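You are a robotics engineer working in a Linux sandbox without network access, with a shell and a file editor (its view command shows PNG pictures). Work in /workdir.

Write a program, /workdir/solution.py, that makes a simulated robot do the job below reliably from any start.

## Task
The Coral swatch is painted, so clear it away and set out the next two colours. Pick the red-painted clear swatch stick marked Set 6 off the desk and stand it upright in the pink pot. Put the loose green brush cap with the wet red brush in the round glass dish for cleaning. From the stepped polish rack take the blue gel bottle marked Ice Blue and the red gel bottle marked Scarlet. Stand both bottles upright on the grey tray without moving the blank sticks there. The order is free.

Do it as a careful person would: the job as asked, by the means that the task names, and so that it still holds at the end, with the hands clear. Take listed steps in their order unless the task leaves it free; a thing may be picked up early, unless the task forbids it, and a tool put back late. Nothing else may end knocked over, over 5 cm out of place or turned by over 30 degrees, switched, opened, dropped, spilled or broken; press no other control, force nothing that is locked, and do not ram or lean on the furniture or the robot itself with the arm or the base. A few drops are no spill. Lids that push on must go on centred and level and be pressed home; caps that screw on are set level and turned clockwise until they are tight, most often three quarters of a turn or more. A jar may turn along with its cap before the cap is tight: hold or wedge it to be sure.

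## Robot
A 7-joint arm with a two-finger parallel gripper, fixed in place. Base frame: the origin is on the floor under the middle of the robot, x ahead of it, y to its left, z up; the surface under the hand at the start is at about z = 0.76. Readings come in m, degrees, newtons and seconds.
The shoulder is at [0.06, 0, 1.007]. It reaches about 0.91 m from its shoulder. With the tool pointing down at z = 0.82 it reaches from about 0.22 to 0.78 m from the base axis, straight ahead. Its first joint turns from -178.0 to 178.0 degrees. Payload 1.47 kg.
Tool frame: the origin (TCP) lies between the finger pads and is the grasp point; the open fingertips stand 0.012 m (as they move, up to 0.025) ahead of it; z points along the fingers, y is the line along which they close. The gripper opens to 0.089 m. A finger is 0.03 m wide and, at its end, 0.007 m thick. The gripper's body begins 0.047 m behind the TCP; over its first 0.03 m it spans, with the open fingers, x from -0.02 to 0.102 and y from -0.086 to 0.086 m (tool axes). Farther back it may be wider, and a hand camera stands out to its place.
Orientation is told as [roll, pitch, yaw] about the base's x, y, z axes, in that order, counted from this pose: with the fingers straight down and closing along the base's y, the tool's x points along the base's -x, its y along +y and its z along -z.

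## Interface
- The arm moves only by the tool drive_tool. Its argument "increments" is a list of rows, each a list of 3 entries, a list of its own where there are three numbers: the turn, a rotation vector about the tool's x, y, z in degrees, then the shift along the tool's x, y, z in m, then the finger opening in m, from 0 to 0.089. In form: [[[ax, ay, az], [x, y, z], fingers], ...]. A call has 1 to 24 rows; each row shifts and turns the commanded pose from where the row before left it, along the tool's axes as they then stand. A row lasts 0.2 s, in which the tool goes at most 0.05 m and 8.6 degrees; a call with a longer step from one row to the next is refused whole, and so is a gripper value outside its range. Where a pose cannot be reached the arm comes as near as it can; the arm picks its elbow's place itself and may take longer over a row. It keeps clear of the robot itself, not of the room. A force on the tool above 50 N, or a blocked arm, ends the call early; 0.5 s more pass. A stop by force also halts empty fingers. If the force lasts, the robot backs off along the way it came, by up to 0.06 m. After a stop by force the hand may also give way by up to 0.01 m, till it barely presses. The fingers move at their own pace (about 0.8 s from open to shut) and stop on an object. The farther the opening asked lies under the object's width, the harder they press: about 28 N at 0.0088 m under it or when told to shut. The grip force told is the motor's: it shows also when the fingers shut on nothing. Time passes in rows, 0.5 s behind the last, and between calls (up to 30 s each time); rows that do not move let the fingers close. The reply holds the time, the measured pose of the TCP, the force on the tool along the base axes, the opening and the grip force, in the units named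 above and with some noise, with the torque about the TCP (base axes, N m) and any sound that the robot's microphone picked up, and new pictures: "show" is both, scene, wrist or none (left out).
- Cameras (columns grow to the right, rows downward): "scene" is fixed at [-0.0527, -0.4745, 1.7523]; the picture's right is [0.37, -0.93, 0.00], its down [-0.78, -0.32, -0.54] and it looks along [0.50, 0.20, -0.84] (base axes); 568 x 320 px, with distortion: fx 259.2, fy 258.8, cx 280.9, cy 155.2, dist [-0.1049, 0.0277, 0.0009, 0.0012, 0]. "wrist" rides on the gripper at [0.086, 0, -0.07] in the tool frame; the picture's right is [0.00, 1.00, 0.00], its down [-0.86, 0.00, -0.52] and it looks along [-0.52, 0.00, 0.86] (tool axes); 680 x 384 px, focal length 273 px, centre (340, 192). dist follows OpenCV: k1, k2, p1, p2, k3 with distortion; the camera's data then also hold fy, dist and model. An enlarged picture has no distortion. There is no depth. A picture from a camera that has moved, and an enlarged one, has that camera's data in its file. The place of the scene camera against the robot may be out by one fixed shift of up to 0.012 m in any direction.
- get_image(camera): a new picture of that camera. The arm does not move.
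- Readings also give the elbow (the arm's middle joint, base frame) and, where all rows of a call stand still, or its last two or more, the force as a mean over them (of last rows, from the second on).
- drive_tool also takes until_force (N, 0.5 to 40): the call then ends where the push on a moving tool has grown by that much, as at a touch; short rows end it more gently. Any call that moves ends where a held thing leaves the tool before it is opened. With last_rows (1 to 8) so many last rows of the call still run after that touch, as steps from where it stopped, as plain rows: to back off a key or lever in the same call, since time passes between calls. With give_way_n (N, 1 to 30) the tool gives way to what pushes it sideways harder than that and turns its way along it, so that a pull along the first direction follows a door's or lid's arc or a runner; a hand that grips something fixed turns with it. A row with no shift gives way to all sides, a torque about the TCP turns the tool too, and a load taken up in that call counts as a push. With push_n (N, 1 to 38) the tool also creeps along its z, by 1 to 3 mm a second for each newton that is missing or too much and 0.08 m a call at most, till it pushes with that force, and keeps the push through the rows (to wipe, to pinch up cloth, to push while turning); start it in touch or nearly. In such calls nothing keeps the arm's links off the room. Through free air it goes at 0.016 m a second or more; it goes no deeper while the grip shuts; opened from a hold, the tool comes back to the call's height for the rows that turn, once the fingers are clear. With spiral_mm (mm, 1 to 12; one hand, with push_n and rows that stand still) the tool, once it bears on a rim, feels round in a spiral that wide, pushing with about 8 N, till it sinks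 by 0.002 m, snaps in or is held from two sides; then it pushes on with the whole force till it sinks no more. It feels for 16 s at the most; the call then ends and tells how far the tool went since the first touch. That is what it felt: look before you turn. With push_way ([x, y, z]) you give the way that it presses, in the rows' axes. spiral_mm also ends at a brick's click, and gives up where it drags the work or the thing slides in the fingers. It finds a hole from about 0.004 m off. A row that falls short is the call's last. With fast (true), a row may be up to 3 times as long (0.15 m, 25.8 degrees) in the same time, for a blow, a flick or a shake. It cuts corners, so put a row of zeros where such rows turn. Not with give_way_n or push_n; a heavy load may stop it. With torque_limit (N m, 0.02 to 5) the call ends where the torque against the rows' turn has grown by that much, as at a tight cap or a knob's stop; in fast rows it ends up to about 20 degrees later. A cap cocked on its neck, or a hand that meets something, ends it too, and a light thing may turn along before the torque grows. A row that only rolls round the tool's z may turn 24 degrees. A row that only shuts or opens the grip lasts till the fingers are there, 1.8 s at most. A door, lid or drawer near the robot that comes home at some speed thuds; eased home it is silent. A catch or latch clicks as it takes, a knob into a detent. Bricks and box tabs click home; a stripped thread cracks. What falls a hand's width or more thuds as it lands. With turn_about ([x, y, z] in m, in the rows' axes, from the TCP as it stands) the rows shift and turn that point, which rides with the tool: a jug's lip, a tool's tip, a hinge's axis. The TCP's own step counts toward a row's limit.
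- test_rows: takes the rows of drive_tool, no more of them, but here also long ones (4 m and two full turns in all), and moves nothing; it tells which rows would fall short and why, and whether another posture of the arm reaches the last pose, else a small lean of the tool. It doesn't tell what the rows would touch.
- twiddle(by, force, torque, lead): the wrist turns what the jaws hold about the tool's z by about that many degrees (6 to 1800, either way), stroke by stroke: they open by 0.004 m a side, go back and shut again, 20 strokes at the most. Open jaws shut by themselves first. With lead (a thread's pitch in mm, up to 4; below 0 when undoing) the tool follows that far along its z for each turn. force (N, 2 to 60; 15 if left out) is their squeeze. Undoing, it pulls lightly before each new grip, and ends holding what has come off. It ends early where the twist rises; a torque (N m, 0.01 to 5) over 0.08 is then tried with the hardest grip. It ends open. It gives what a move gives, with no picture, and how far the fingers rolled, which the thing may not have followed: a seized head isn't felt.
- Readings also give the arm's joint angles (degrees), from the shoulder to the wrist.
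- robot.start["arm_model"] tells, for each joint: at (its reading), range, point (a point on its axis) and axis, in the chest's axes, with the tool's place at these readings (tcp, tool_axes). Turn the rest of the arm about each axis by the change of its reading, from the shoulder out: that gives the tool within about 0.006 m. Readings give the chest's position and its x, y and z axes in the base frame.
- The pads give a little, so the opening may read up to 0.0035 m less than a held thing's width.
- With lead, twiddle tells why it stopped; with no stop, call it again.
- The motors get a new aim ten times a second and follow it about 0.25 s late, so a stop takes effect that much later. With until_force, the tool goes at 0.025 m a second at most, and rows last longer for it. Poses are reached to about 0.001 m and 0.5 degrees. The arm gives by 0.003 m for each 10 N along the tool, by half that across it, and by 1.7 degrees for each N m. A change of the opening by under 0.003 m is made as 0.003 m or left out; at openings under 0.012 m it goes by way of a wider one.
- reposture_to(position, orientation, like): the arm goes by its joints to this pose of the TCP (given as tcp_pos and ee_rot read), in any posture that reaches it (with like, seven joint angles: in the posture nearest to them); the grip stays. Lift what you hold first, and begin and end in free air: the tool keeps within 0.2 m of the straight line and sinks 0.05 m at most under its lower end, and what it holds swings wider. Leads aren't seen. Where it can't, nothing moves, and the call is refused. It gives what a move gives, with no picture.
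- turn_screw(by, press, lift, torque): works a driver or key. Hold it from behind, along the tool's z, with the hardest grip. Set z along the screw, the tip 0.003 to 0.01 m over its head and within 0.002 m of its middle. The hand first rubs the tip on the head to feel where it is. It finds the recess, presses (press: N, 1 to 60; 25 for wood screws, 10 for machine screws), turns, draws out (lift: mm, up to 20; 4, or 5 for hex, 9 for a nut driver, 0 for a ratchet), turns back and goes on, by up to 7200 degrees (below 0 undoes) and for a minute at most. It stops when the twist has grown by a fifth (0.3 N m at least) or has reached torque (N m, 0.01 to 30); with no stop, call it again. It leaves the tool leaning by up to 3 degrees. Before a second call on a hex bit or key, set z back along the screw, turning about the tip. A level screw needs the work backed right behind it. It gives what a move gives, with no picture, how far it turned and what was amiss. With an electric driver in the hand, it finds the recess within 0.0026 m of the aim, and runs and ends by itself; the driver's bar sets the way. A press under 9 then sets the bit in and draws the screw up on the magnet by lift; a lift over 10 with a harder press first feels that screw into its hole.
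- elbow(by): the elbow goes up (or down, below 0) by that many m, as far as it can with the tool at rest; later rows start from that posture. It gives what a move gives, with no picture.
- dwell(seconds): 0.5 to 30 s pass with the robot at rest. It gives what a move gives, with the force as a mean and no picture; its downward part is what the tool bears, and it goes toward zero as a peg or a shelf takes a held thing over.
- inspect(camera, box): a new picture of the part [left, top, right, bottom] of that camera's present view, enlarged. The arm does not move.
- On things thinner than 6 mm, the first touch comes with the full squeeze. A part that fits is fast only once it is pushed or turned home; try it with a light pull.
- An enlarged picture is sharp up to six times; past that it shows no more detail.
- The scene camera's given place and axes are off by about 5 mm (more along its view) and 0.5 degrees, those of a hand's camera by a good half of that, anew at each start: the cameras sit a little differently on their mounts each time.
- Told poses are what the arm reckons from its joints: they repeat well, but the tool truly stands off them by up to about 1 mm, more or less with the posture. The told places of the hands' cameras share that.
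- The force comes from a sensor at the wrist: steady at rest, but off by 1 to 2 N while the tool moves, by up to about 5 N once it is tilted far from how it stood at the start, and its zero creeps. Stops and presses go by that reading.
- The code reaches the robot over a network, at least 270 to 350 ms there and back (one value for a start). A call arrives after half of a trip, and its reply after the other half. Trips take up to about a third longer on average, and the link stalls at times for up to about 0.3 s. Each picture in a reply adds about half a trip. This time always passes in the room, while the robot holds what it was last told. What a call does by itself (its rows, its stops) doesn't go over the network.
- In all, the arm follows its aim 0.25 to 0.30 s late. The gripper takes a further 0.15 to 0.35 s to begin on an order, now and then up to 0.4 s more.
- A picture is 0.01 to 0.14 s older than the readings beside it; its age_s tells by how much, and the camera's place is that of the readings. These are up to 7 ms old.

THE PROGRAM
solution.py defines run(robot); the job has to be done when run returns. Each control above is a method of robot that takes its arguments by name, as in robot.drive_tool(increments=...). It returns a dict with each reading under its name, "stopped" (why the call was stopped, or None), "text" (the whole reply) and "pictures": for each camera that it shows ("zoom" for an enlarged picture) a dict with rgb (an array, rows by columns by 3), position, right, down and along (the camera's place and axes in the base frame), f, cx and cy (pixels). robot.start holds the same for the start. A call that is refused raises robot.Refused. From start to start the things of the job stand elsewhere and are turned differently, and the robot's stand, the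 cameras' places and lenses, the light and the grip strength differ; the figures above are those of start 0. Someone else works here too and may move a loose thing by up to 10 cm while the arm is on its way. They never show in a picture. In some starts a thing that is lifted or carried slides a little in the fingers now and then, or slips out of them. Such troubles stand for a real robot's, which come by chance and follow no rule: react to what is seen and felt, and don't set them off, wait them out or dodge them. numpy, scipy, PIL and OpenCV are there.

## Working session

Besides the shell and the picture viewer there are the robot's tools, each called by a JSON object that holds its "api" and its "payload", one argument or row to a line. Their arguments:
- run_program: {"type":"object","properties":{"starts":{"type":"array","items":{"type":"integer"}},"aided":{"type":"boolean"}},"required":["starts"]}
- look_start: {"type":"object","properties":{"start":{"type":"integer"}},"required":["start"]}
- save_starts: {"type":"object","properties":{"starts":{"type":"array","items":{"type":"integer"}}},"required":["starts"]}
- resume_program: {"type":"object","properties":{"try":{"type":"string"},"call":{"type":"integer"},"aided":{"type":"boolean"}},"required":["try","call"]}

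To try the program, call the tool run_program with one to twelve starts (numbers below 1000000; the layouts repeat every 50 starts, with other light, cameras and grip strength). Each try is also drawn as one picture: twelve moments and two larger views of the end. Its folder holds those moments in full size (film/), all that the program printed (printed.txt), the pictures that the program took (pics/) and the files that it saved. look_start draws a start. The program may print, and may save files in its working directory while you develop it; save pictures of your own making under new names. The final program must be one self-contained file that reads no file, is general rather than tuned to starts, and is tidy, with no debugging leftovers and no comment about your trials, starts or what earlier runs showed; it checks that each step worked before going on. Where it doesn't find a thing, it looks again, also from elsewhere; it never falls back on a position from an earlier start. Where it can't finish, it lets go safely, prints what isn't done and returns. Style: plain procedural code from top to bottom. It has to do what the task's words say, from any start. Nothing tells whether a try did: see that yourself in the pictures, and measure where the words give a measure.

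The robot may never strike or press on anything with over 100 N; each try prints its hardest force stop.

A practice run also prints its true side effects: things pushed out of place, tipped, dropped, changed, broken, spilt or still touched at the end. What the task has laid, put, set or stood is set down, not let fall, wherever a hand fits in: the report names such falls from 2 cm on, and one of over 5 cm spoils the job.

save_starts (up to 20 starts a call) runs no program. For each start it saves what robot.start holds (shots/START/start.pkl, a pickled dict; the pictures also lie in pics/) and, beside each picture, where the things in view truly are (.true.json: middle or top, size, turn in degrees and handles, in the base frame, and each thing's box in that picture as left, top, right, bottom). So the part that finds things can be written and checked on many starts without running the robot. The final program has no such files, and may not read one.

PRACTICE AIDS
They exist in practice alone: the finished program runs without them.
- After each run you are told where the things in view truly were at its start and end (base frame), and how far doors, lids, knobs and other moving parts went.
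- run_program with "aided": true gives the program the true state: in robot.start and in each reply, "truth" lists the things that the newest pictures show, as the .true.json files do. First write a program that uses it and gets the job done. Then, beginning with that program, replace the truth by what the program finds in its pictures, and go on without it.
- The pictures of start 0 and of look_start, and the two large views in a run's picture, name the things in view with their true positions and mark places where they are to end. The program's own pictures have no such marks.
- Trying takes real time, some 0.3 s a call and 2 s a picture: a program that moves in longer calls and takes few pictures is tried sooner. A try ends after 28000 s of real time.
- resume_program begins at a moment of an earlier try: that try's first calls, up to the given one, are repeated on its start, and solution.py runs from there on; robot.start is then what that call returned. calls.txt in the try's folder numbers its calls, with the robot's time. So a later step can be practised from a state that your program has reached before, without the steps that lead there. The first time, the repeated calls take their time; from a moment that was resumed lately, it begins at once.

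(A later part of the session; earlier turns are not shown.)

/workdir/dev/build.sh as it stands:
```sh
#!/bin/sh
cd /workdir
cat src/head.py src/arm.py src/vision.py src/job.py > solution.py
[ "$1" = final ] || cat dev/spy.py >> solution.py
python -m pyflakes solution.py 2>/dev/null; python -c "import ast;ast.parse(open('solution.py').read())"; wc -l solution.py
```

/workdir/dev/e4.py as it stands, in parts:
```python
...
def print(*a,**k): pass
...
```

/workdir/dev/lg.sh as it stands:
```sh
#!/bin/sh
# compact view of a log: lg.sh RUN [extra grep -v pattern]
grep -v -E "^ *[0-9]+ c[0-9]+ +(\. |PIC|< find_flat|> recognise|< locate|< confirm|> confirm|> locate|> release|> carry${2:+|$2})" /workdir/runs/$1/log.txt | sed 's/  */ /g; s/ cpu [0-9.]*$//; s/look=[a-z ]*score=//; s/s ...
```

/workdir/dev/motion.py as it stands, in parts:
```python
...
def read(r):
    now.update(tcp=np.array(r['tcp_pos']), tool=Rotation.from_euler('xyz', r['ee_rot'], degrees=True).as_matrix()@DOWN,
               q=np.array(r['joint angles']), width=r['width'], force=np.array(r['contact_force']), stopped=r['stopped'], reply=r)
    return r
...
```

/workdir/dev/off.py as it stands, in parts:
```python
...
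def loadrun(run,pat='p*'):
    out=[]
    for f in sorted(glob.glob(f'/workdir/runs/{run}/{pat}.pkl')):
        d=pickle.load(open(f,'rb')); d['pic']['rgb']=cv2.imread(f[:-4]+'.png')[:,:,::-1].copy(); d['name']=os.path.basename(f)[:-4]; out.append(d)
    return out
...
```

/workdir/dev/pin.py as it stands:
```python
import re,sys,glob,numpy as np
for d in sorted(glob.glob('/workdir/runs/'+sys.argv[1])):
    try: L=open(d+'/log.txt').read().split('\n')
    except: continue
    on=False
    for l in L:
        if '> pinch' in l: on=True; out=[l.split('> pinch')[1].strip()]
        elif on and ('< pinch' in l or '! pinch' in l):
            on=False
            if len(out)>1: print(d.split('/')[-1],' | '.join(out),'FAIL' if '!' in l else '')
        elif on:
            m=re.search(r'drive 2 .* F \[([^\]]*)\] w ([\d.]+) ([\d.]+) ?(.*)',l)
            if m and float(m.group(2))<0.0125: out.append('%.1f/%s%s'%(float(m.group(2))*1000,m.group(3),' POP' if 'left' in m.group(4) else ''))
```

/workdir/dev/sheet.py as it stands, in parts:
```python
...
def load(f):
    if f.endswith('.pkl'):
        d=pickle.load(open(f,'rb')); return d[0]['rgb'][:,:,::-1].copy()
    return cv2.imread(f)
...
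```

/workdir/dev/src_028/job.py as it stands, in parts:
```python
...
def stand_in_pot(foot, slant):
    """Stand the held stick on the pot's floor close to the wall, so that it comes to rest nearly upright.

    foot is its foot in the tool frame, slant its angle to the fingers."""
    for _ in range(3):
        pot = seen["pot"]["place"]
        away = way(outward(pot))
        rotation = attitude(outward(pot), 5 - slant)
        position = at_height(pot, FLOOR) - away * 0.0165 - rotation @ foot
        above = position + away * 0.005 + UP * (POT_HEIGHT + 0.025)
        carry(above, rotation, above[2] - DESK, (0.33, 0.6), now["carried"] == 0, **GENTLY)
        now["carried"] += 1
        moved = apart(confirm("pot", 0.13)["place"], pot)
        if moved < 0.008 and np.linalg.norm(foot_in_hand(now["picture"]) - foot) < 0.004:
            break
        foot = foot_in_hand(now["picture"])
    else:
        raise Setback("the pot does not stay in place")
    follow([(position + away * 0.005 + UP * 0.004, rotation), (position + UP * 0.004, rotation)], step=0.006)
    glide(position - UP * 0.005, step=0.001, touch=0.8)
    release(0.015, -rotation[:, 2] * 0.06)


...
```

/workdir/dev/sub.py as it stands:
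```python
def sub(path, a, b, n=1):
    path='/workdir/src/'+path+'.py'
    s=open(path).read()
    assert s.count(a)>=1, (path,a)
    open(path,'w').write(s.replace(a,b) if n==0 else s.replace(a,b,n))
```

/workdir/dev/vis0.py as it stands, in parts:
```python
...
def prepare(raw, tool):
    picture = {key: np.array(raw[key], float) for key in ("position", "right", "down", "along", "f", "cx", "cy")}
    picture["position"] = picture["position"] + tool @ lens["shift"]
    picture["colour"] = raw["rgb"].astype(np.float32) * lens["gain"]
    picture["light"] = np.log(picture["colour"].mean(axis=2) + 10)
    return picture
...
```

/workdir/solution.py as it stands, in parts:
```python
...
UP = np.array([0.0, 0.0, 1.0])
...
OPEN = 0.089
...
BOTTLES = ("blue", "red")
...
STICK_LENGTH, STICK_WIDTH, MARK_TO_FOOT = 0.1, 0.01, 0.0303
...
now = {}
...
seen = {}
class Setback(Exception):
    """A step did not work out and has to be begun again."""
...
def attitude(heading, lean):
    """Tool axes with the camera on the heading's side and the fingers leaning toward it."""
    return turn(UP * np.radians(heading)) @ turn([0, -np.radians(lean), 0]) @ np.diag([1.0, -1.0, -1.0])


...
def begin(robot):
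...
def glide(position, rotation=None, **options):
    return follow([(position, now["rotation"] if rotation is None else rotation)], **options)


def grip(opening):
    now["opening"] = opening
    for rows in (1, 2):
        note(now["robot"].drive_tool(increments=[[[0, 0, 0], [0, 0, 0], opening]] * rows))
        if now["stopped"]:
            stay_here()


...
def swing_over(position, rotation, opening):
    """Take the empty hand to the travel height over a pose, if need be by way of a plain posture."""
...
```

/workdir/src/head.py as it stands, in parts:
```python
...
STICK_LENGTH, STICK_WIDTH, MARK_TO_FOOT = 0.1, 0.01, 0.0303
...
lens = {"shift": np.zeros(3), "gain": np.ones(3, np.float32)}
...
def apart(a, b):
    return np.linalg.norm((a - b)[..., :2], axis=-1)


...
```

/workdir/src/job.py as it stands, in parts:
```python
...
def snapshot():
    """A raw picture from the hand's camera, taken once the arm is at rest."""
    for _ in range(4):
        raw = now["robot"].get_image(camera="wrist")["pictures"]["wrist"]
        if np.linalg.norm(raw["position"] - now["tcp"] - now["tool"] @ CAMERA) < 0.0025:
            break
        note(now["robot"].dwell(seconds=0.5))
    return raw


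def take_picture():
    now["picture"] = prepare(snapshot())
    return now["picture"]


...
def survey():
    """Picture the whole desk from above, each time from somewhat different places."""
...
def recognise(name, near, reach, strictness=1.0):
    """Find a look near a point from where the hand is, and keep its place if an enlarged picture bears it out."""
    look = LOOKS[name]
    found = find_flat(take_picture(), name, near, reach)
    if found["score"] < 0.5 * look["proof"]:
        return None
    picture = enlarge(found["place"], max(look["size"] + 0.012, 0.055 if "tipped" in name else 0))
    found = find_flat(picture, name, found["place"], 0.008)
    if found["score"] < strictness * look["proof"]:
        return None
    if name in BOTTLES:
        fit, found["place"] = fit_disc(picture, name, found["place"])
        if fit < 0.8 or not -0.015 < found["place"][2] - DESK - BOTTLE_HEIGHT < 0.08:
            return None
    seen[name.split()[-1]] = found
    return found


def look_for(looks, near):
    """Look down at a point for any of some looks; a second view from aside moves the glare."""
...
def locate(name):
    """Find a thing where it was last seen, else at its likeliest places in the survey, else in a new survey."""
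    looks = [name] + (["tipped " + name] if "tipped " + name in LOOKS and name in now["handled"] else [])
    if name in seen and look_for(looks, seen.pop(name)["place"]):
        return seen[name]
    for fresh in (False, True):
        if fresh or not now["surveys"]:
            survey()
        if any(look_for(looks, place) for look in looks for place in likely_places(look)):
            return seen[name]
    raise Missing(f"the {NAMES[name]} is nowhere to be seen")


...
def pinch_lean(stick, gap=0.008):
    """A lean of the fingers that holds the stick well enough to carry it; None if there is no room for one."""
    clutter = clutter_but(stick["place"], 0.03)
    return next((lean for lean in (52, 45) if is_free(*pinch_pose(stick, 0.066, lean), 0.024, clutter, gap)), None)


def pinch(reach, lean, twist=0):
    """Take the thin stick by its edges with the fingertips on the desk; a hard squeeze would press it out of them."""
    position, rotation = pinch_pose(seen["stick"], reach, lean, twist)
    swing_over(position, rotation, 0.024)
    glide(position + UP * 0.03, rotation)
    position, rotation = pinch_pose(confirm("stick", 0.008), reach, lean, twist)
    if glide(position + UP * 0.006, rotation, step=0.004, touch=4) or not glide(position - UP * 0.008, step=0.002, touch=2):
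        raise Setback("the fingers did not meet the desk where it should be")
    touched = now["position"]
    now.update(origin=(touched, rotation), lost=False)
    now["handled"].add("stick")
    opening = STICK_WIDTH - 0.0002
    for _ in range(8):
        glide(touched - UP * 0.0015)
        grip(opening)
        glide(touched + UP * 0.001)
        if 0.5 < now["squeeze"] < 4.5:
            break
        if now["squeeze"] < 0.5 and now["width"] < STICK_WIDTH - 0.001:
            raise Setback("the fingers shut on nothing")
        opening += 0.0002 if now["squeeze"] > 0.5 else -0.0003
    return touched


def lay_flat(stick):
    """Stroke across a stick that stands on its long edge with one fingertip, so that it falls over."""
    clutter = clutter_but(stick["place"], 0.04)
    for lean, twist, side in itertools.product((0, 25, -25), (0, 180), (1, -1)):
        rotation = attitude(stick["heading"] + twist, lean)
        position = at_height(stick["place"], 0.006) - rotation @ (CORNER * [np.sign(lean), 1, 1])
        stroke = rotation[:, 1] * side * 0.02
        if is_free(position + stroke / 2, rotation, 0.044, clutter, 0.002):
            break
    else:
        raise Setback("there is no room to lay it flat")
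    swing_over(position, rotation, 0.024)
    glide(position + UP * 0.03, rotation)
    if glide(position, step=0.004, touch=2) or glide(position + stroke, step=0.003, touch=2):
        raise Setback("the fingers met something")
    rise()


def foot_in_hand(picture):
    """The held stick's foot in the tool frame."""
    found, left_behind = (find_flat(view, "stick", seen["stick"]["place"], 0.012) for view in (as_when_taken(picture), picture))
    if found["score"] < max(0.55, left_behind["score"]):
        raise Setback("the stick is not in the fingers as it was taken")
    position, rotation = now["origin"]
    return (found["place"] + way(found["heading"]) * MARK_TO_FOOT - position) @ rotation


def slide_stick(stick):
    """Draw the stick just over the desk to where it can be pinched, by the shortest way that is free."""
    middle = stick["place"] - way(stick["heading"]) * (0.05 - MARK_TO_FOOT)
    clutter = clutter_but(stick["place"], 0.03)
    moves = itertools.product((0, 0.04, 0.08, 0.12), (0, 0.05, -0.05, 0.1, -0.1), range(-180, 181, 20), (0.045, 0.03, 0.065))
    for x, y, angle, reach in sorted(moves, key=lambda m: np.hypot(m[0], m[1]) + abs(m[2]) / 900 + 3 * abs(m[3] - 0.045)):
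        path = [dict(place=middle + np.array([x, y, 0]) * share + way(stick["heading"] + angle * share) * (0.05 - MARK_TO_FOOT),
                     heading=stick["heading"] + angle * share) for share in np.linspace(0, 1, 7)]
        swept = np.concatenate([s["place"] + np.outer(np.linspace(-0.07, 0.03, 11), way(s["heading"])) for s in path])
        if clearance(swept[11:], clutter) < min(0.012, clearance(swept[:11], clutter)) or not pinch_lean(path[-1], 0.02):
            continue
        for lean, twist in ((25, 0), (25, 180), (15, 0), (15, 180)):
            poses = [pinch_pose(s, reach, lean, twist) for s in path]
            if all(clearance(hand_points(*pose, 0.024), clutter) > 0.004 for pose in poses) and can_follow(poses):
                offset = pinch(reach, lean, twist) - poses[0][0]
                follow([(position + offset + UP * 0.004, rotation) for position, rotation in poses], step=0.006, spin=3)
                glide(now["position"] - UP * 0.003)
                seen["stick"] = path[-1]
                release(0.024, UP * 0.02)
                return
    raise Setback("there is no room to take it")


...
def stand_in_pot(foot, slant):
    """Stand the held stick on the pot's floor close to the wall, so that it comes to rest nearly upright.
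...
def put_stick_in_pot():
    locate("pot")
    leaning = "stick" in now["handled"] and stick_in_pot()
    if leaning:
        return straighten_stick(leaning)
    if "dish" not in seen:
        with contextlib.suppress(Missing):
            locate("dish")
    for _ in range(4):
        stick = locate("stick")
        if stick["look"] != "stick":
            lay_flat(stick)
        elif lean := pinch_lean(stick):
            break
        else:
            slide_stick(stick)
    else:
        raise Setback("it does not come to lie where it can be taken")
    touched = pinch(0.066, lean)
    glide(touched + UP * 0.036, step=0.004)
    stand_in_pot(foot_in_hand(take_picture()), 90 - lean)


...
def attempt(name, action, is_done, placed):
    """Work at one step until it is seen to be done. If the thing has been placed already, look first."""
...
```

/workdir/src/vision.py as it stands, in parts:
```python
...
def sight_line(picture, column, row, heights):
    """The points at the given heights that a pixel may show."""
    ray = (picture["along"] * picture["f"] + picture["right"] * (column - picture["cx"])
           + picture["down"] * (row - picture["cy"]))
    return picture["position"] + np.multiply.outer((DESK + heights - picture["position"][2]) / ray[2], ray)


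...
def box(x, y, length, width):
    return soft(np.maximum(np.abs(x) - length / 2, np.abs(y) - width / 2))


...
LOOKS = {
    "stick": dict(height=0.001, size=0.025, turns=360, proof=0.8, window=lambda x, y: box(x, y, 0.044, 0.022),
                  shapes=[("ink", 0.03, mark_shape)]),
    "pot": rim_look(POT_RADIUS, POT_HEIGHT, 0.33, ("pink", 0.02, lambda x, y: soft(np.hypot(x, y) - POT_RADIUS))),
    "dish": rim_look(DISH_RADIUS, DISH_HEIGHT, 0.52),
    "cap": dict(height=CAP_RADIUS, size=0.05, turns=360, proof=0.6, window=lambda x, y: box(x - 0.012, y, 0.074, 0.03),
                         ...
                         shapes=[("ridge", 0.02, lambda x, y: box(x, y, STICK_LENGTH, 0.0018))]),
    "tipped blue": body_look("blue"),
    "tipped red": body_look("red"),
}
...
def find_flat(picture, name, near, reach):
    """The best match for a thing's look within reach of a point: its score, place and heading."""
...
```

```bash
cd /workdir; cat dev/off.py; ls runs/*/p0*_survey.png | wc -l; nproc
```

```text
import sys,glob,pickle,os,time
for f in ('head','arm','vision','job'): exec(open(f'/workdir/src/{f}.py').read())
np.set_printoptions(precision=4,suppress=True,linewidth=200)
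def loadrun(run,pat='p*'):
    out=[]
    for f in sorted(glob.glob(f'/workdir/runs/{run}/{pat}.pkl')):
        d=pickle.load(open(f,'rb')); d['pic']['rgb']=cv2.imread(f[:-4]+'.png')[:,:,::-1].copy(); d['name']=os.path.basename(f)[:-4]; out.append(d)
    return out
class Rb: start=pickle.load(open('/workdir/shots/1/start.pkl','rb'))
begin(Rb)
def overview(run):
    S=loadrun(run,'p00[0-9]_survey*')[:10]
    lens['shift']=np.zeros(3); now['width']=S[0]['width']; calibrate([d['pic'] for d in S])
    now['overview']=[prepare(d['pic']) for d in S]
    T={}
    for d in S:
        for t in d['truth'] or []: t.setdefault('centre',t.get('top')); T[(t['name'],tuple(np.round(t['centre'],2)))]=t
    return S,list(T.values())
525
2
```

```bash
cd /workdir; cat > dev/ev_edge.py <<'E'
exec(open('/workdir/dev/off.py').read())
line=lambda x,y: box(x,y,STICK_LENGTH,0.0018)
V={'A':dict(window=lambda x,y: box(x,y,0.118,0.008),shapes=[("ridge",0.02,line)]),
   'B':dict(window=lambda x,y: box(x,y,0.118,0.010),shapes=[("ridge",0.02,line),("light",0.05,line)]),
   'C':dict(window=lambda x,y: box(x,y,0.13,0.014),shapes=[("ridge",0.02,line),("light",0.05,line)])}
true=np.array([.308,-.268,.77])
for k,v in V.items():
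    LOOKS['tipped stick'].update(v,size=0.07 if k=='C' else 0.06)
    pos=[];neg=[]
    for run,pat in (('048_start18','p0[23]*'),('049_start18','p0[0-3]*')):
        for d in loadrun(run,pat):
            lens.update(d['lens']); P=prepare(d['pic']); zoom=d['name'].endswith('_z')
            c=sight_line(P,P['cx'] if not zoom else P['light'].shape[1]/2,150 if not zoom else P['light'].shape[0]/2,0.01)
            if zoom and P['f']>1000: continue
            f=find_flat(P,'tipped stick',c,0.02 if zoom else 0.3)
            (pos if apart(f['place'],true)<0.02 else neg).append((round(f['score'],2),d['name'][:4]+('z' if zoom else ''),f['place'][:2].round(3).tolist()))
    print(k,'pos',sorted(pos)[::-1]); print('  neg',sorted(neg)[::-1][:6])
E
time python dev/ev_edge.py
```

```text
A pos []
  neg [(0.78, 'p037', [0.56, -0.659]), (0.75, 'p026z', [0.82, 0.072]), (0.73, 'p038', [0.818, 0.205]), (0.73, 'p028', [0.21, -0.511]), (0.72, 'p034', [0.816, 0.091]), (0.72, 'p008', [0.506, -0.582])]
B pos []
  neg [(0.7, 'p035', [0.467, 0.059]), (0.7, 'p018', [0.467, 0.058]), (0.66, 'p037', [0.249, -0.465]), (0.63, 'p038', [0.303, -0.33]), (0.63, 'p008', [0.418, -0.344]), (0.62, 'p022', [0.303, -0.331])]
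C pos []
  neg [(0.56, 'p038', [0.817, 0.07]), (0.52, 'p022', [0.303, -0.332]), (0.51, 'p038', [0.303, -0.332]), (0.5, 'p037', [0.249, -0.465]), (0.5, 'p028', [0.278, -0.169]), (0.5, 'p020', [0.303, -0.331])]
real	1m48.580s
user	2m43.783s
sys	0m2.626s
```

```bash
cd /workdir; python - <<'E'
import sys,re; sys.path.insert(0,'dev')
from sub import sub
sub('vision','turns=0,','headings=range(1),',0)
sub('vision','size=0.06, turns=180,','size=0.06, headings=range(0, 180, 2),')
sub('vision','turns=180,','headings=range(0, 180, 10),',0)
sub('vision','turns=360,','headings=range(0, 360, 10),',0)
sub('vision','range(0, look["turns"] or 1, 10)):','look["headings"]):')
sub('vision','''    guesses = []
    for side''','''    guesses, turnable = [], len(look["headings"]) > 1
    for side''')
sub('vision','''if look["turns"] else peaks''','''if turnable else peaks''')
sub('vision','''2.5 if look["turns"] else 0]''','''look["headings"].step / 4 if turnable else 0]''')
E
grep -n turns src/*.py; sed -i "s/'p0\[23\]\*'/'p02[0-9]*'/; s/'p0\[0-3\]\*'/'p0[02][0-9]*'/" dev/ev_edge.py; time python dev/ev_edge.py
```

```text
src/arm.py:239:    With upright, the fingers point down while the hand turns, which keeps the elbow in place."""
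A pos [(0.69, 'p001', [0.306, -0.269]), (0.68, 'p028', [0.308, -0.27])]
  neg [(0.75, 'p026z', [0.82, 0.072]), (0.73, 'p008', [0.506, -0.582]), (0.71, 'p025', [0.815, 0.1]), (0.71, 'p009', [0.535, -0.657]), (0.71, 'p004', [0.813, 0.179]), (0.7, 'p023', [0.815, 0.086])]
B pos [(0.65, 'p028', [0.308, -0.27]), (0.6, 'p000', [0.307, -0.27]), (0.59, 'p001', [0.306, -0.269])]
  neg [(0.64, 'p008', [0.418, -0.344]), (0.63, 'p022', [0.303, -0.331]), (0.62, 'p020', [0.303, -0.33]), (0.61, 'p026', [0.778, 0.031]), (0.61, 'p021', [0.549, -0.593]), (0.61, 'p009', [0.547, -0.594])]
C pos [(0.58, 'p028', [0.308, -0.27]), (0.53, 'p000', [0.306, -0.269]), (0.52, 'p001', [0.306, -0.269])]
  neg [(0.52, 'p022', [0.303, -0.332]), (0.5, 'p020', [0.303, -0.331]), (0.5, 'p009', [0.599, -0.447]), (0.49, 'p007', [0.499, -0.179]), (0.48, 'p008', [0.418, -0.33]), (0.46, 'p029', [0.417, -0.243])]
real	4m4.610s
user	6m20.371s
sys	0m1.371s
```

```bash
cd /workdir; cat > dev/ev_edge.py <<'E'
exec(open('/workdir/dev/off.py').read())
line=lambda x,y: box(x,y,STICK_LENGTH,0.0016)
_tv=top_view
def top_view(picture,channel,grid):
    if channel!='streak': return _tv(picture,channel,grid)
    picture['white']=np.sqrt(picture['colours'].min(axis=2)/255)
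    v=_tv(picture,'white',grid); n=int(0.004/(grid[0,1,0]-grid[0,0,0]))+1
    return cv2.morphologyEx(v,cv2.MORPH_TOPHAT,np.ones((n,n)))
true=np.array([.308,-.268,.77])
LOOKS['tipped stick'].update(window=lambda x,y: box(x,y,0.14,0.008),size=0.07,shapes=[('streak',0.04,line)])
pos=[];neg=[]
for run,pat in (('048_start18','p02[0-9]*'),('049_start18','p0[02][0-9]*')):
    for d in loadrun(run,pat):
        lens.update(d['lens']); P=prepare(d['pic']); zoom=d['name'].endswith('_z')
        c=sight_line(P,P['cx'] if not zoom else P['light'].shape[1]/2,150 if not zoom else P['light'].shape[0]/2,0.01)
        if zoom and P['f']>1000: continue
        f=find_flat(P,'tipped stick',c,0.02 if zoom else 0.3)
        (pos if apart(f['place'],true)<0.02 else neg).append((round(f['score'],2),d['name'][:4]+('z' if zoom else ''),f['place'][:2].round(3).tolist()))
print('pos',sorted(pos)[::-1]); print('  neg',sorted(neg)[::-1][:10])
E
time python dev/ev_edge.py
```

```text
pos [(0.71, 'p001', [0.306, -0.269]), (0.7, 'p000', [0.307, -0.27]), (0.68, 'p028', [0.308, -0.27]), (0.67, 'p009', [0.308, -0.27])]
  neg [(0.84, 'p029', [0.495, -0.057]), (0.81, 'p022', [0.209, -0.09]), (0.79, 'p024', [0.815, 0.1]), (0.79, 'p020', [0.075, -0.214]), (0.78, 'p026', [0.54, -0.237]), (0.78, 'p023', [0.528, -0.046]), (0.77, 'p025', [0.529, -0.042]), (0.76, 'p021', [0.208, -0.475]), (0.76, 'p021', [0.072, -0.315]), (0.75, 'p023', [0.07, -0.315])]
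real	0m51.520s
user	1m22.637s
sys	0m0.361s
```

```bash
cd /workdir
python - <<'E'
import sys,re; sys.path.insert(0,'dev')
from sub import sub
s=open('src/vision.py').read()
s=re.sub(r'    "tipped stick": dict\(.*?0\.0018\)\)\]\),\n','',s,flags=re.S)
s=s.replace('"tipped blue"','"fallen blue"').replace('"tipped red"','"fallen red"')
open('src/vision.py','w').write(s)
s=open('src/job.py').read()
s=re.sub(r'def lay_flat\(stick\):.*?(?=def foot_in_hand)','',s,flags=re.S)
open('src/job.py','w').write(s)
sub('job','''max(look["size"] + 0.012, 0.055 if "tipped" in name else 0))''','''0.055 if "fallen" in name else look["size"] + 0.012)''')
sub('job','''(["tipped " + name] if "tipped " + name in LOOKS and name in now["handled"] else [])''','''(["fallen " + name] if name in BOTTLES and name in now["handled"] else [])''')
sub('job','"tipped " + name','"fallen " + name')
sub('job','''    now.update(origin=(touched, rotation), lost=False)
    now["handled"].add("stick")
''','''    now.update(origin=(touched, rotation), pinched=(touched, rotation), lost=False)
''')
sub('job','''        stick = locate("stick")
        if stick["look"] != "stick":
            lay_flat(stick)
        elif lean := pinch_lean(stick):
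            break
        else:
            slide_stick(stick)
    else:
        raise Setback("it does not come to lie where it can be taken")
    touched = pinch(0.066, lean)
    glide(touched + UP * 0.036, step=0.004)
    stand_in_pot(foot_in_hand(take_picture()), 90 - lean)
''','''        lean = pinch_lean(find_stick())
        if lean:
            break
        slide_stick(seen["stick"])
    else:
        raise Setback("there is no room to take it")
    glide(pinch(0.066, lean) + UP * 0.036, step=0.004)
    foot = foot_in_hand(take_picture())
    now["handled"].add("stick")
    stand_in_pot(foot, 90 - lean)
''')
sub('job','''    for _ in range(4):
        lean = pinch_lean''','''    for _ in range(3):
        lean = pinch_lean''')
sub('job','''def foot_in_hand(picture):''','''def find_stick():
    """Locate the stick. A pinch can tip it onto its long edge, where its marking does not show from above;
    a stroke of the fingertips across that place lays it flat again."""
    if "pinched" in now:
        position, rotation = now.pop("pinched")
        if look_for(["stick"], seen["stick"]["place"]):
            return seen["stick"]
        swing_over(position, rotation, 0.02)
        glide(position + UP * 0.03, rotation)
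        if not glide(position + UP * 0.006, step=0.004, touch=2):
            glide(now["position"] + rotation[:, 1] * 0.018, step=0.003, touch=2)
    return locate("stick")


def foot_in_hand(picture):''')
sub('job','(0.05 - MARK_TO_FOOT)','(STICK_LENGTH / 2 - MARK_TO_FOOT)',0)
E
grep -n "tipped" src/*.py; sed -i "s/ lay_flat / find_stick /" dev/spy.py
cat > dev/x10.py <<'E'

def _run(robot):
    begin(robot); grip(OPEN); survey()
    seen['stick']=dict(look='stick',place=np.array([.2892,-.2595,.761]),heading=154.4)
    R=attitude(154.4,52); now['pinched']=(np.array([.3313,-.2793,.7876])-R[:,1]*SHIFT,R)
    print(attempt('stick',put_stick_in_pot,stick_is_done,False))
E
dev/build.sh; cat dev/x10.py >> solution.py; echo "SHIFT=0" >> solution.py
```

```text
1348 solution.py
```

{"api": "resume_program", "payload": {
  "try": "048_start18",
  "call": 91,
  "aided": true
}}

```text
start 18: the program ran to its end; ended at 378 s after 139 calls; force stops 0; side effects: none; picture: runs/050_start18/film.png
truly, at the start (base frame, m): swatch stick middle [0.308, -0.27, 0.762], turned -25.0 degrees; brush pot middle [0.368, 0.083, 0.798], turned 132.0 degrees; gel polish bottle middle [0.84, 0.179, 0.785], turned -121.0 degrees; swatch tray top [0.58, -0.595, 0.763], turned -90.0 degrees; gel polish bottle middle [0.908, 0.138, 0.817], turned -106.0 degrees; brush cap middle [0.566, -0.336, 0.768], turned 16.0 degrees; glass dish middle [0.398, -0.541, 0.775], turned 39.0 degrees; marker pen middle [0.501, -0.061, 0.766], turned 17.0 degrees; marker cap middle [0.517, -0.112, 0.766], turned 17.0 degrees; gel polish box lid middle [0.614, -0.058, 0.779], turned to -0.0 degrees (shut 0.0, open 150.0); emery board middle [0.5, 0.18, 0.762], turned -82.0 degrees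; gel polish box middle [0.616, -0.057, 0.769], turned -72.0 degrees
truly, at the end (base frame, m): swatch stick middle [0.343, 0.08, 0.813], turned -178.0 degrees; brush pot middle [0.368, 0.083, 0.798], turned 132.0 degrees; swatch tray top [0.58, -0.595, 0.763], turned -90.0 degrees; gel polish bottle middle [0.908, 0.138, 0.817], turned -106.0 degrees; brush cap middle [0.566, -0.336, 0.768], turned 16.0 degrees; glass dish middle [0.398, -0.541, 0.775], turned 39.0 degrees; emery board middle [0.5, 0.18, 0.762], turned -82.0 degrees; marker pen middle [0.501, -0.061, 0.766], turned 17.0 degrees; marker cap middle [0.517, -0.112, 0.766], turned 17.0 degrees; gel polish box lid middle [0.614, -0.058, 0.779], turned to -0.0 degrees (shut 0.0, open 150.0); gel polish box middle [0.616, -0.057, 0.769], turned -72.0 degrees; gel brush middle [0.543, 0.34, 0.764], turned -9.0 degrees; jar lid middle [0.72, 0.15, 0.781], turned -90.0 degrees; nail buffer middle [0.708, -0.052, 0.779], turned -87.0 degrees; nail buffer middle [0.704, -0.051, 0.766], turned -86.0 degrees; nail tip case lid middle [0.719, 0.22, 0.779], turned to -0.0 degrees (shut 0.0, open 115.0)
truly, parts that move: gel polish box lid turns from 0 (shut) to 150 (open) degrees: -0 at the start, -0 to -0 on the way, -0 at the end; ten second key slides from 0 (shut) to 2 (open) mm: -0 at the start, -0 to -0 on the way, -0 at the end; thirty second key slides from 0 (shut) to 2 (open) mm: -0 at the start, -0 to -0 on the way, -0 at the end; nail tip case lid turns from 0 (shut) to 115 (open) degrees: -0 at the start, -0 to -0 on the way, -0 at the end; sixty second key slides from 0 (shut) to 2 (open) mm: -0 at the start, -0 to -0 on the way, -0 at the end; low heat key slides from 0 (shut) to 2 (open) mm: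 -0 at the start, -0 to -0 on the way, -0 at the end
True
t 376.0 pics 26 cpu 15
```

```bash
cd /workdir; dev/lg.sh 050_start18 | head -30; python dev/pin.py '050*'; grep -A40 "> find_stick" runs/050_start18/log.txt | grep "drive" | cut -c1-190 | sed -n 6,14p; python - <<'E'
import pickle,glob
for f in sorted(glob.glob('/workdir/runs/050_start18/p0*.pkl'))[12:19]:
    d=pickle.load(open(f,'rb'))
    print(f[-40:],[ (t.get('centre'),t.get('yaw'),t.get('tilt')) for t in d['truth'] or [] if t['name']=='swatch stick'])
E
```

```text
 143 c2 > survey
 182 c32 > attempt stick fn fn False
 191 c37 < recognise = {0.7732 [0.3687 0.0838 0.835 ] h0} TRUE [0.368, 0.083, 0.798] yaw 132.0 tilt 0
 199 c42 < recognise = {0.8912 [ 0.399 -0.5412 0.791 ] h0} TRUE [0.398, -0.541, 0.775] yaw 39.0 tilt 0
 199 c42 > find_stick
 206 c47 < recognise = None
 216 c54 < recognise = None
 246 c70 < recognise = {0.9507 [ 0.2924 -0.2558 0.761 ] h154} TRUE [0.311, -0.264, 0.761] yaw -25.0 tilt 179
 246 c70 < find_stick = {0.9507 [ 0.2924 -0.2558 0.761 ] h154}
 246 c70 > pinch 0.066 52
 259 c78 < recognise = {0.8753 [ 0.2918 -0.2536 0.761 ] h154} TRUE [0.311, -0.264, 0.761] yaw -25.0 tilt 179
 307 c112 < pinch = [ 0.3339 -0.2742 0.7874]
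 310 c114 INHAND swatch stick [-5. -0. 38.] tilt 178 w 0.0105
 310 c114 > foot_in_hand pic
 310 c114 < foot_in_hand = [0.0278 0.0003 0.0785]
 310 c114 > stand_in_pot [0.0278 0.0003 0.0785] 38
 353 c124 INHAND swatch stick [-4. -0. 38.] tilt 93 w 0.0105
 353 c125 < recognise = {0.705 [0.3681 0.0837 0.835 ] h0} TRUE [0.368, 0.083, 0.798] yaw 132.0 tilt 0
 353 c125 > foot_in_hand pic
 353 c125 < foot_in_hand = [ 0.0267 -0.0019 0.077 ]
 369 c131 > stick_in_pot
 376 c138 < recognise = {0.7119 [0.3687 0.0834 0.835 ] h0} TRUE [0.368, 0.083, 0.798] yaw 132.0 tilt 0
 376 c139 < find_stick_in_pot pic [0.3687 0.0834 0.835 ] = {0.7931 h182.2 lean=9.3 foot=[0.3527 0.0814 0.764 ] up=[-0.1615 -0.0061 0.9869]} TRUE [0.343, 0.08, 0.813] yaw 
 376 c139 < stick_in_pot = {0.7931 h182.2 lean=9.3 foot=[0.3527 0.0814 0.764 ] up=[-0.1615 -0.0061 0.9869]}
 376 c139 < attempt = True
 376 c139 END {'shift': array([-0.0002, -0.0011, -0.0026]), 'gain': array([0.9977, 0.9953, 1.0064], dtype=float32)}
050_start18 0.066 52 | 10.5/8.6 | 10.5/8.5 | 10.5/16.0 | 10.5/16.2 | 10.5/16.3 | 11.3/0.0 | 10.5/0.5 
  215 c52    . drive 1 [ 0.3305 -0.2774  0.9802] q [-48. -18.   2. 134.   2.  62. -24.] F [0.2, 0.3, 0.0] w 0.0889 0.1  
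  216 c53    . drive 2 [ 0.3311 -0.2774  0.9247] q [-48. -15.   2. 140.   2.  52. -24.] F [0.2, 0.2, 0.0] w 0.0889 0.1  
  219 c55    . drive 2 [ 0.33   -0.2773  0.9796] q [-48. -18.   1. 134.   2.  62. -24.] F [0.2, 0.0, -0.5] w 0.0889 0.1  
  224 c57    . drive 1 [ 0.3312 -0.2795  0.9802] q [  2.  39. -56.  85.   5. 118. 145.] F [0.0, 0.1, 0.0] w 0.0889 0.1  
  226 c58    . drive 1 [ 0.3312 -0.2795  0.9802] q [  2.  39. -56.  85.   5. 118. 145.] F [0.0, 0.3, 0.0] w 0.0199 0.0  
  227 c59    . drive 2 [ 0.3312 -0.2795  0.9802] q [  2.  39. -56.  85.   5. 118. 145.] F [0.0, 0.2, 0.0] w 0.0199 0.1  
  229 c60    . drive 5 [ 0.3317 -0.2797  0.8178] q [ -1.  52. -49.  94.  14. 100. 147.] F [-0.1, 0.2, 0.2] w 0.0199 0.0  
  232 c61    . drive 7 [ 0.3308 -0.2797  0.793 ] q [ -2.  54. -48.  94.  16.  97. 147.] F [0.1, 0.4, 0.1] w 0.0199 0.1  
  234 c62    . drive 7 [ 0.3392 -0.2631  0.7931] q [  0.  53. -48.  95.  17.  97. 149.] F [0.1, 0.3, 0.2] w 0.0199 0.0  
ns/050_start18/p012_stick_locate_rec.pkl [([0.555, -0.597, 0.765], 86.0, 0), ([0.582, -0.595, 0.765], 91.0, 0), ([0.609, -0.597, 0.765], 88.0, 0), ([0.636, -0.595, 0.765], 93.0, 0)]
/050_start18/p013_stick_locate_rec_z.pkl [([0.555, -0.597, 0.765], 86.0, 0), ([0.582, -0.595, 0.765], 91.0, 0), ([0.609, -0.597, 0.765], 88.0, 0), ([0.636, -0.595, 0.765], 93.0, 0)]
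50_start18/p014_stick_find_stick_rec.pkl [([0.308, -0.268, 0.765], -26.0, 90)]
50_start18/p015_stick_find_stick_rec.pkl [([0.308, -0.268, 0.765], -26.0, 90)]
0_start18/p016_find_stick_locate_rec.pkl [([0.311, -0.264, 0.761], -25.0, 179)]
start18/p017_find_stick_locate_rec_z.pkl [([0.311, -0.264, 0.761], -25.0, 179)]
s/050_start18/p018_pinch_confirm_rec.pkl [([0.311, -0.264, 0.761], -25.0, 179)]
```

```bash
cd /workdir; cat > dev/x11.py <<'E'

def _run(robot):
    begin(robot); grip(OPEN); now['handled'].add('stick')
    print(attempt('stick',put_stick_in_pot,stick_is_done,False))
E
dev/build.sh; cat dev/x11.py >> solution.py
```

```text
1348 solution.py
```

{"api": "resume_program", "payload": {
  "try": "048_start17",
  "call": 148,
  "aided": true
}}

```text
start 17: the program ran to its end; ended at 359 s after 69 calls; force stops 0; side effects: none; picture: runs/051_start17/film.png
truly, at the start (base frame, m): swatch stick middle [0.373, -0.153, 0.762], turned 168.0 degrees; brush pot middle [0.243, 0.02, 0.798], turned 22.0 degrees; gel polish bottle middle [0.84, 0.179, 0.785], turned -121.0 degrees; swatch tray top [0.58, -0.595, 0.763], turned -90.0 degrees; gel polish bottle middle [0.908, 0.138, 0.817], turned -106.0 degrees; brush cap middle [0.566, -0.336, 0.768], turned 16.0 degrees; glass dish middle [0.301, -0.237, 0.775], turned 73.0 degrees; gel polish bottle middle [0.534, -0.451, 0.78], turned -104.0 degrees
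truly, at the end (base frame, m): swatch stick middle [0.226, 0.036, 0.814], turned 162.0 degrees; brush pot middle [0.244, 0.022, 0.798], turned 23.0 degrees; swatch tray top [0.58, -0.595, 0.763], turned -90.0 degrees; gel polish bottle middle [0.908, 0.138, 0.817], turned -106.0 degrees; brush cap middle [0.566, -0.336, 0.768], turned 16.0 degrees; glass dish middle [0.301, -0.237, 0.775], turned 73.0 degrees; marker pen middle [0.501, -0.061, 0.766], turned 17.0 degrees; emery board middle [0.5, 0.18, 0.762], turned -82.0 degrees; gel polish box lid middle [0.614, -0.058, 0.779], turned to -0.0 degrees (shut 0.0, open 150.0); gel polish box middle [0.616, -0.057, 0.769], turned -72.0 degrees
truly, parts that move: gel polish box lid turns from 0 (shut) to 150 (open) degrees: -0 at the start, -0 to -0 on the way, -0 at the end; ten second key slides from 0 (shut) to 2 (open) mm: -0 at the start, -0 to -0 on the way, -0 at the end; thirty second key slides from 0 (shut) to 2 (open) mm: -0 at the start, -0 to -0 on the way, -0 at the end; low heat key slides from 0 (shut) to 2 (open) mm: -0 at the start, -0 to -0 on the way, -0 at the end; sixty second key slides from 0 (shut) to 2 (open) mm: -0 at the start, -0 to -0 on the way, -0 at the end; nail tip case lid turns from 0 (shut) to 115 (open) degrees: -0 at the start, -0 to -0 on the way, -0 at the end
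True
t 357.1 pics 18 cpu 13
```

```bash
cd /workdir; dev/build.sh; cat dev/sm.py; df -h /workdir | tail -1; du -sh runs
```

```text
1348 solution.py
import re,sys,glob
for f in sorted(sum((glob.glob(f'/workdir/runs/{g}/log.txt') for g in sys.argv[1:]),[])):
    sc={}; ev=[]; name=None; sq=[]; inp=False
    for l in open(f):
        m=re.search(r'> recognise (\w+)',l)
        if m: name=m[1]
        m=re.search(r'< recognise = (?:None|\{(?:look=[\w ]+ )?score=([\d.]+))',l)
        if m: sc.setdefault(name,[]).append(float(m[1] or 0))
        m=re.search(r'< stick_in_pot = \{(?:look=[\w ]+ )?score=([\d.]+).*lean=([\d.]+)',l)
        if m: ev.append('lean%.0f(%.2f)'%(float(m[2]),float(m[1])))
        m=re.search(r'> (slide_stick|straighten_stick|stand_up\w*|recover \w+|survey|lay_in_the_open|take_fallen|pinch [\d. ]+)',l)
        if m and l.split()[1]!="c0": ev.append(m[1].strip().replace(' ','_')+'@'+l.split()[1])
        m=re.search(r'(REFUSED \w+|left the tool|fell short|Traceback)',l)
        if m and ' ! ' not in l: ev.append(m[1].replace(' ','_')+'@'+l.split()[1])
        m=re.search(r'< foot_in_hand = \[([^\]]*)',l)
        if m: ev.append('foot'+','.join('%.0f'%(float(v)*1000) for v in m[1].split()))
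        m=re.search(r'< (\w+_is_done) = False',l)
        if m: ev.append(m[1]+'=F@'+l.split()[1])
    print(f.split('/')[-2],' '.join('%s%.2f%s'%(k[:2],min([x for x in v if x] or [0]),'!'*v.count(0)) for k,v in sc.items()),'|',' '.join(ev))
    t=open(f).read()
    print('     inhand',[re.sub(r'\s+',' ',m) for m in re.findall(r'INHAND (?:brush cap|gel polish bottle) \[([^\]]*)\] tilt (\d+)',t) and [a+' t'+b for a,b in re.findall(r'INHAND (?:brush cap|gel polish bottle) \[([^\]]*)\] tilt (\d+)',t)]],'down',re.findall(r'(0\.8\d*) *\] q[^\n]*\n[^\n]*< set_down',t))
/dev/vda        252G  3.2G   78G   4% /
1.8G	runs
```

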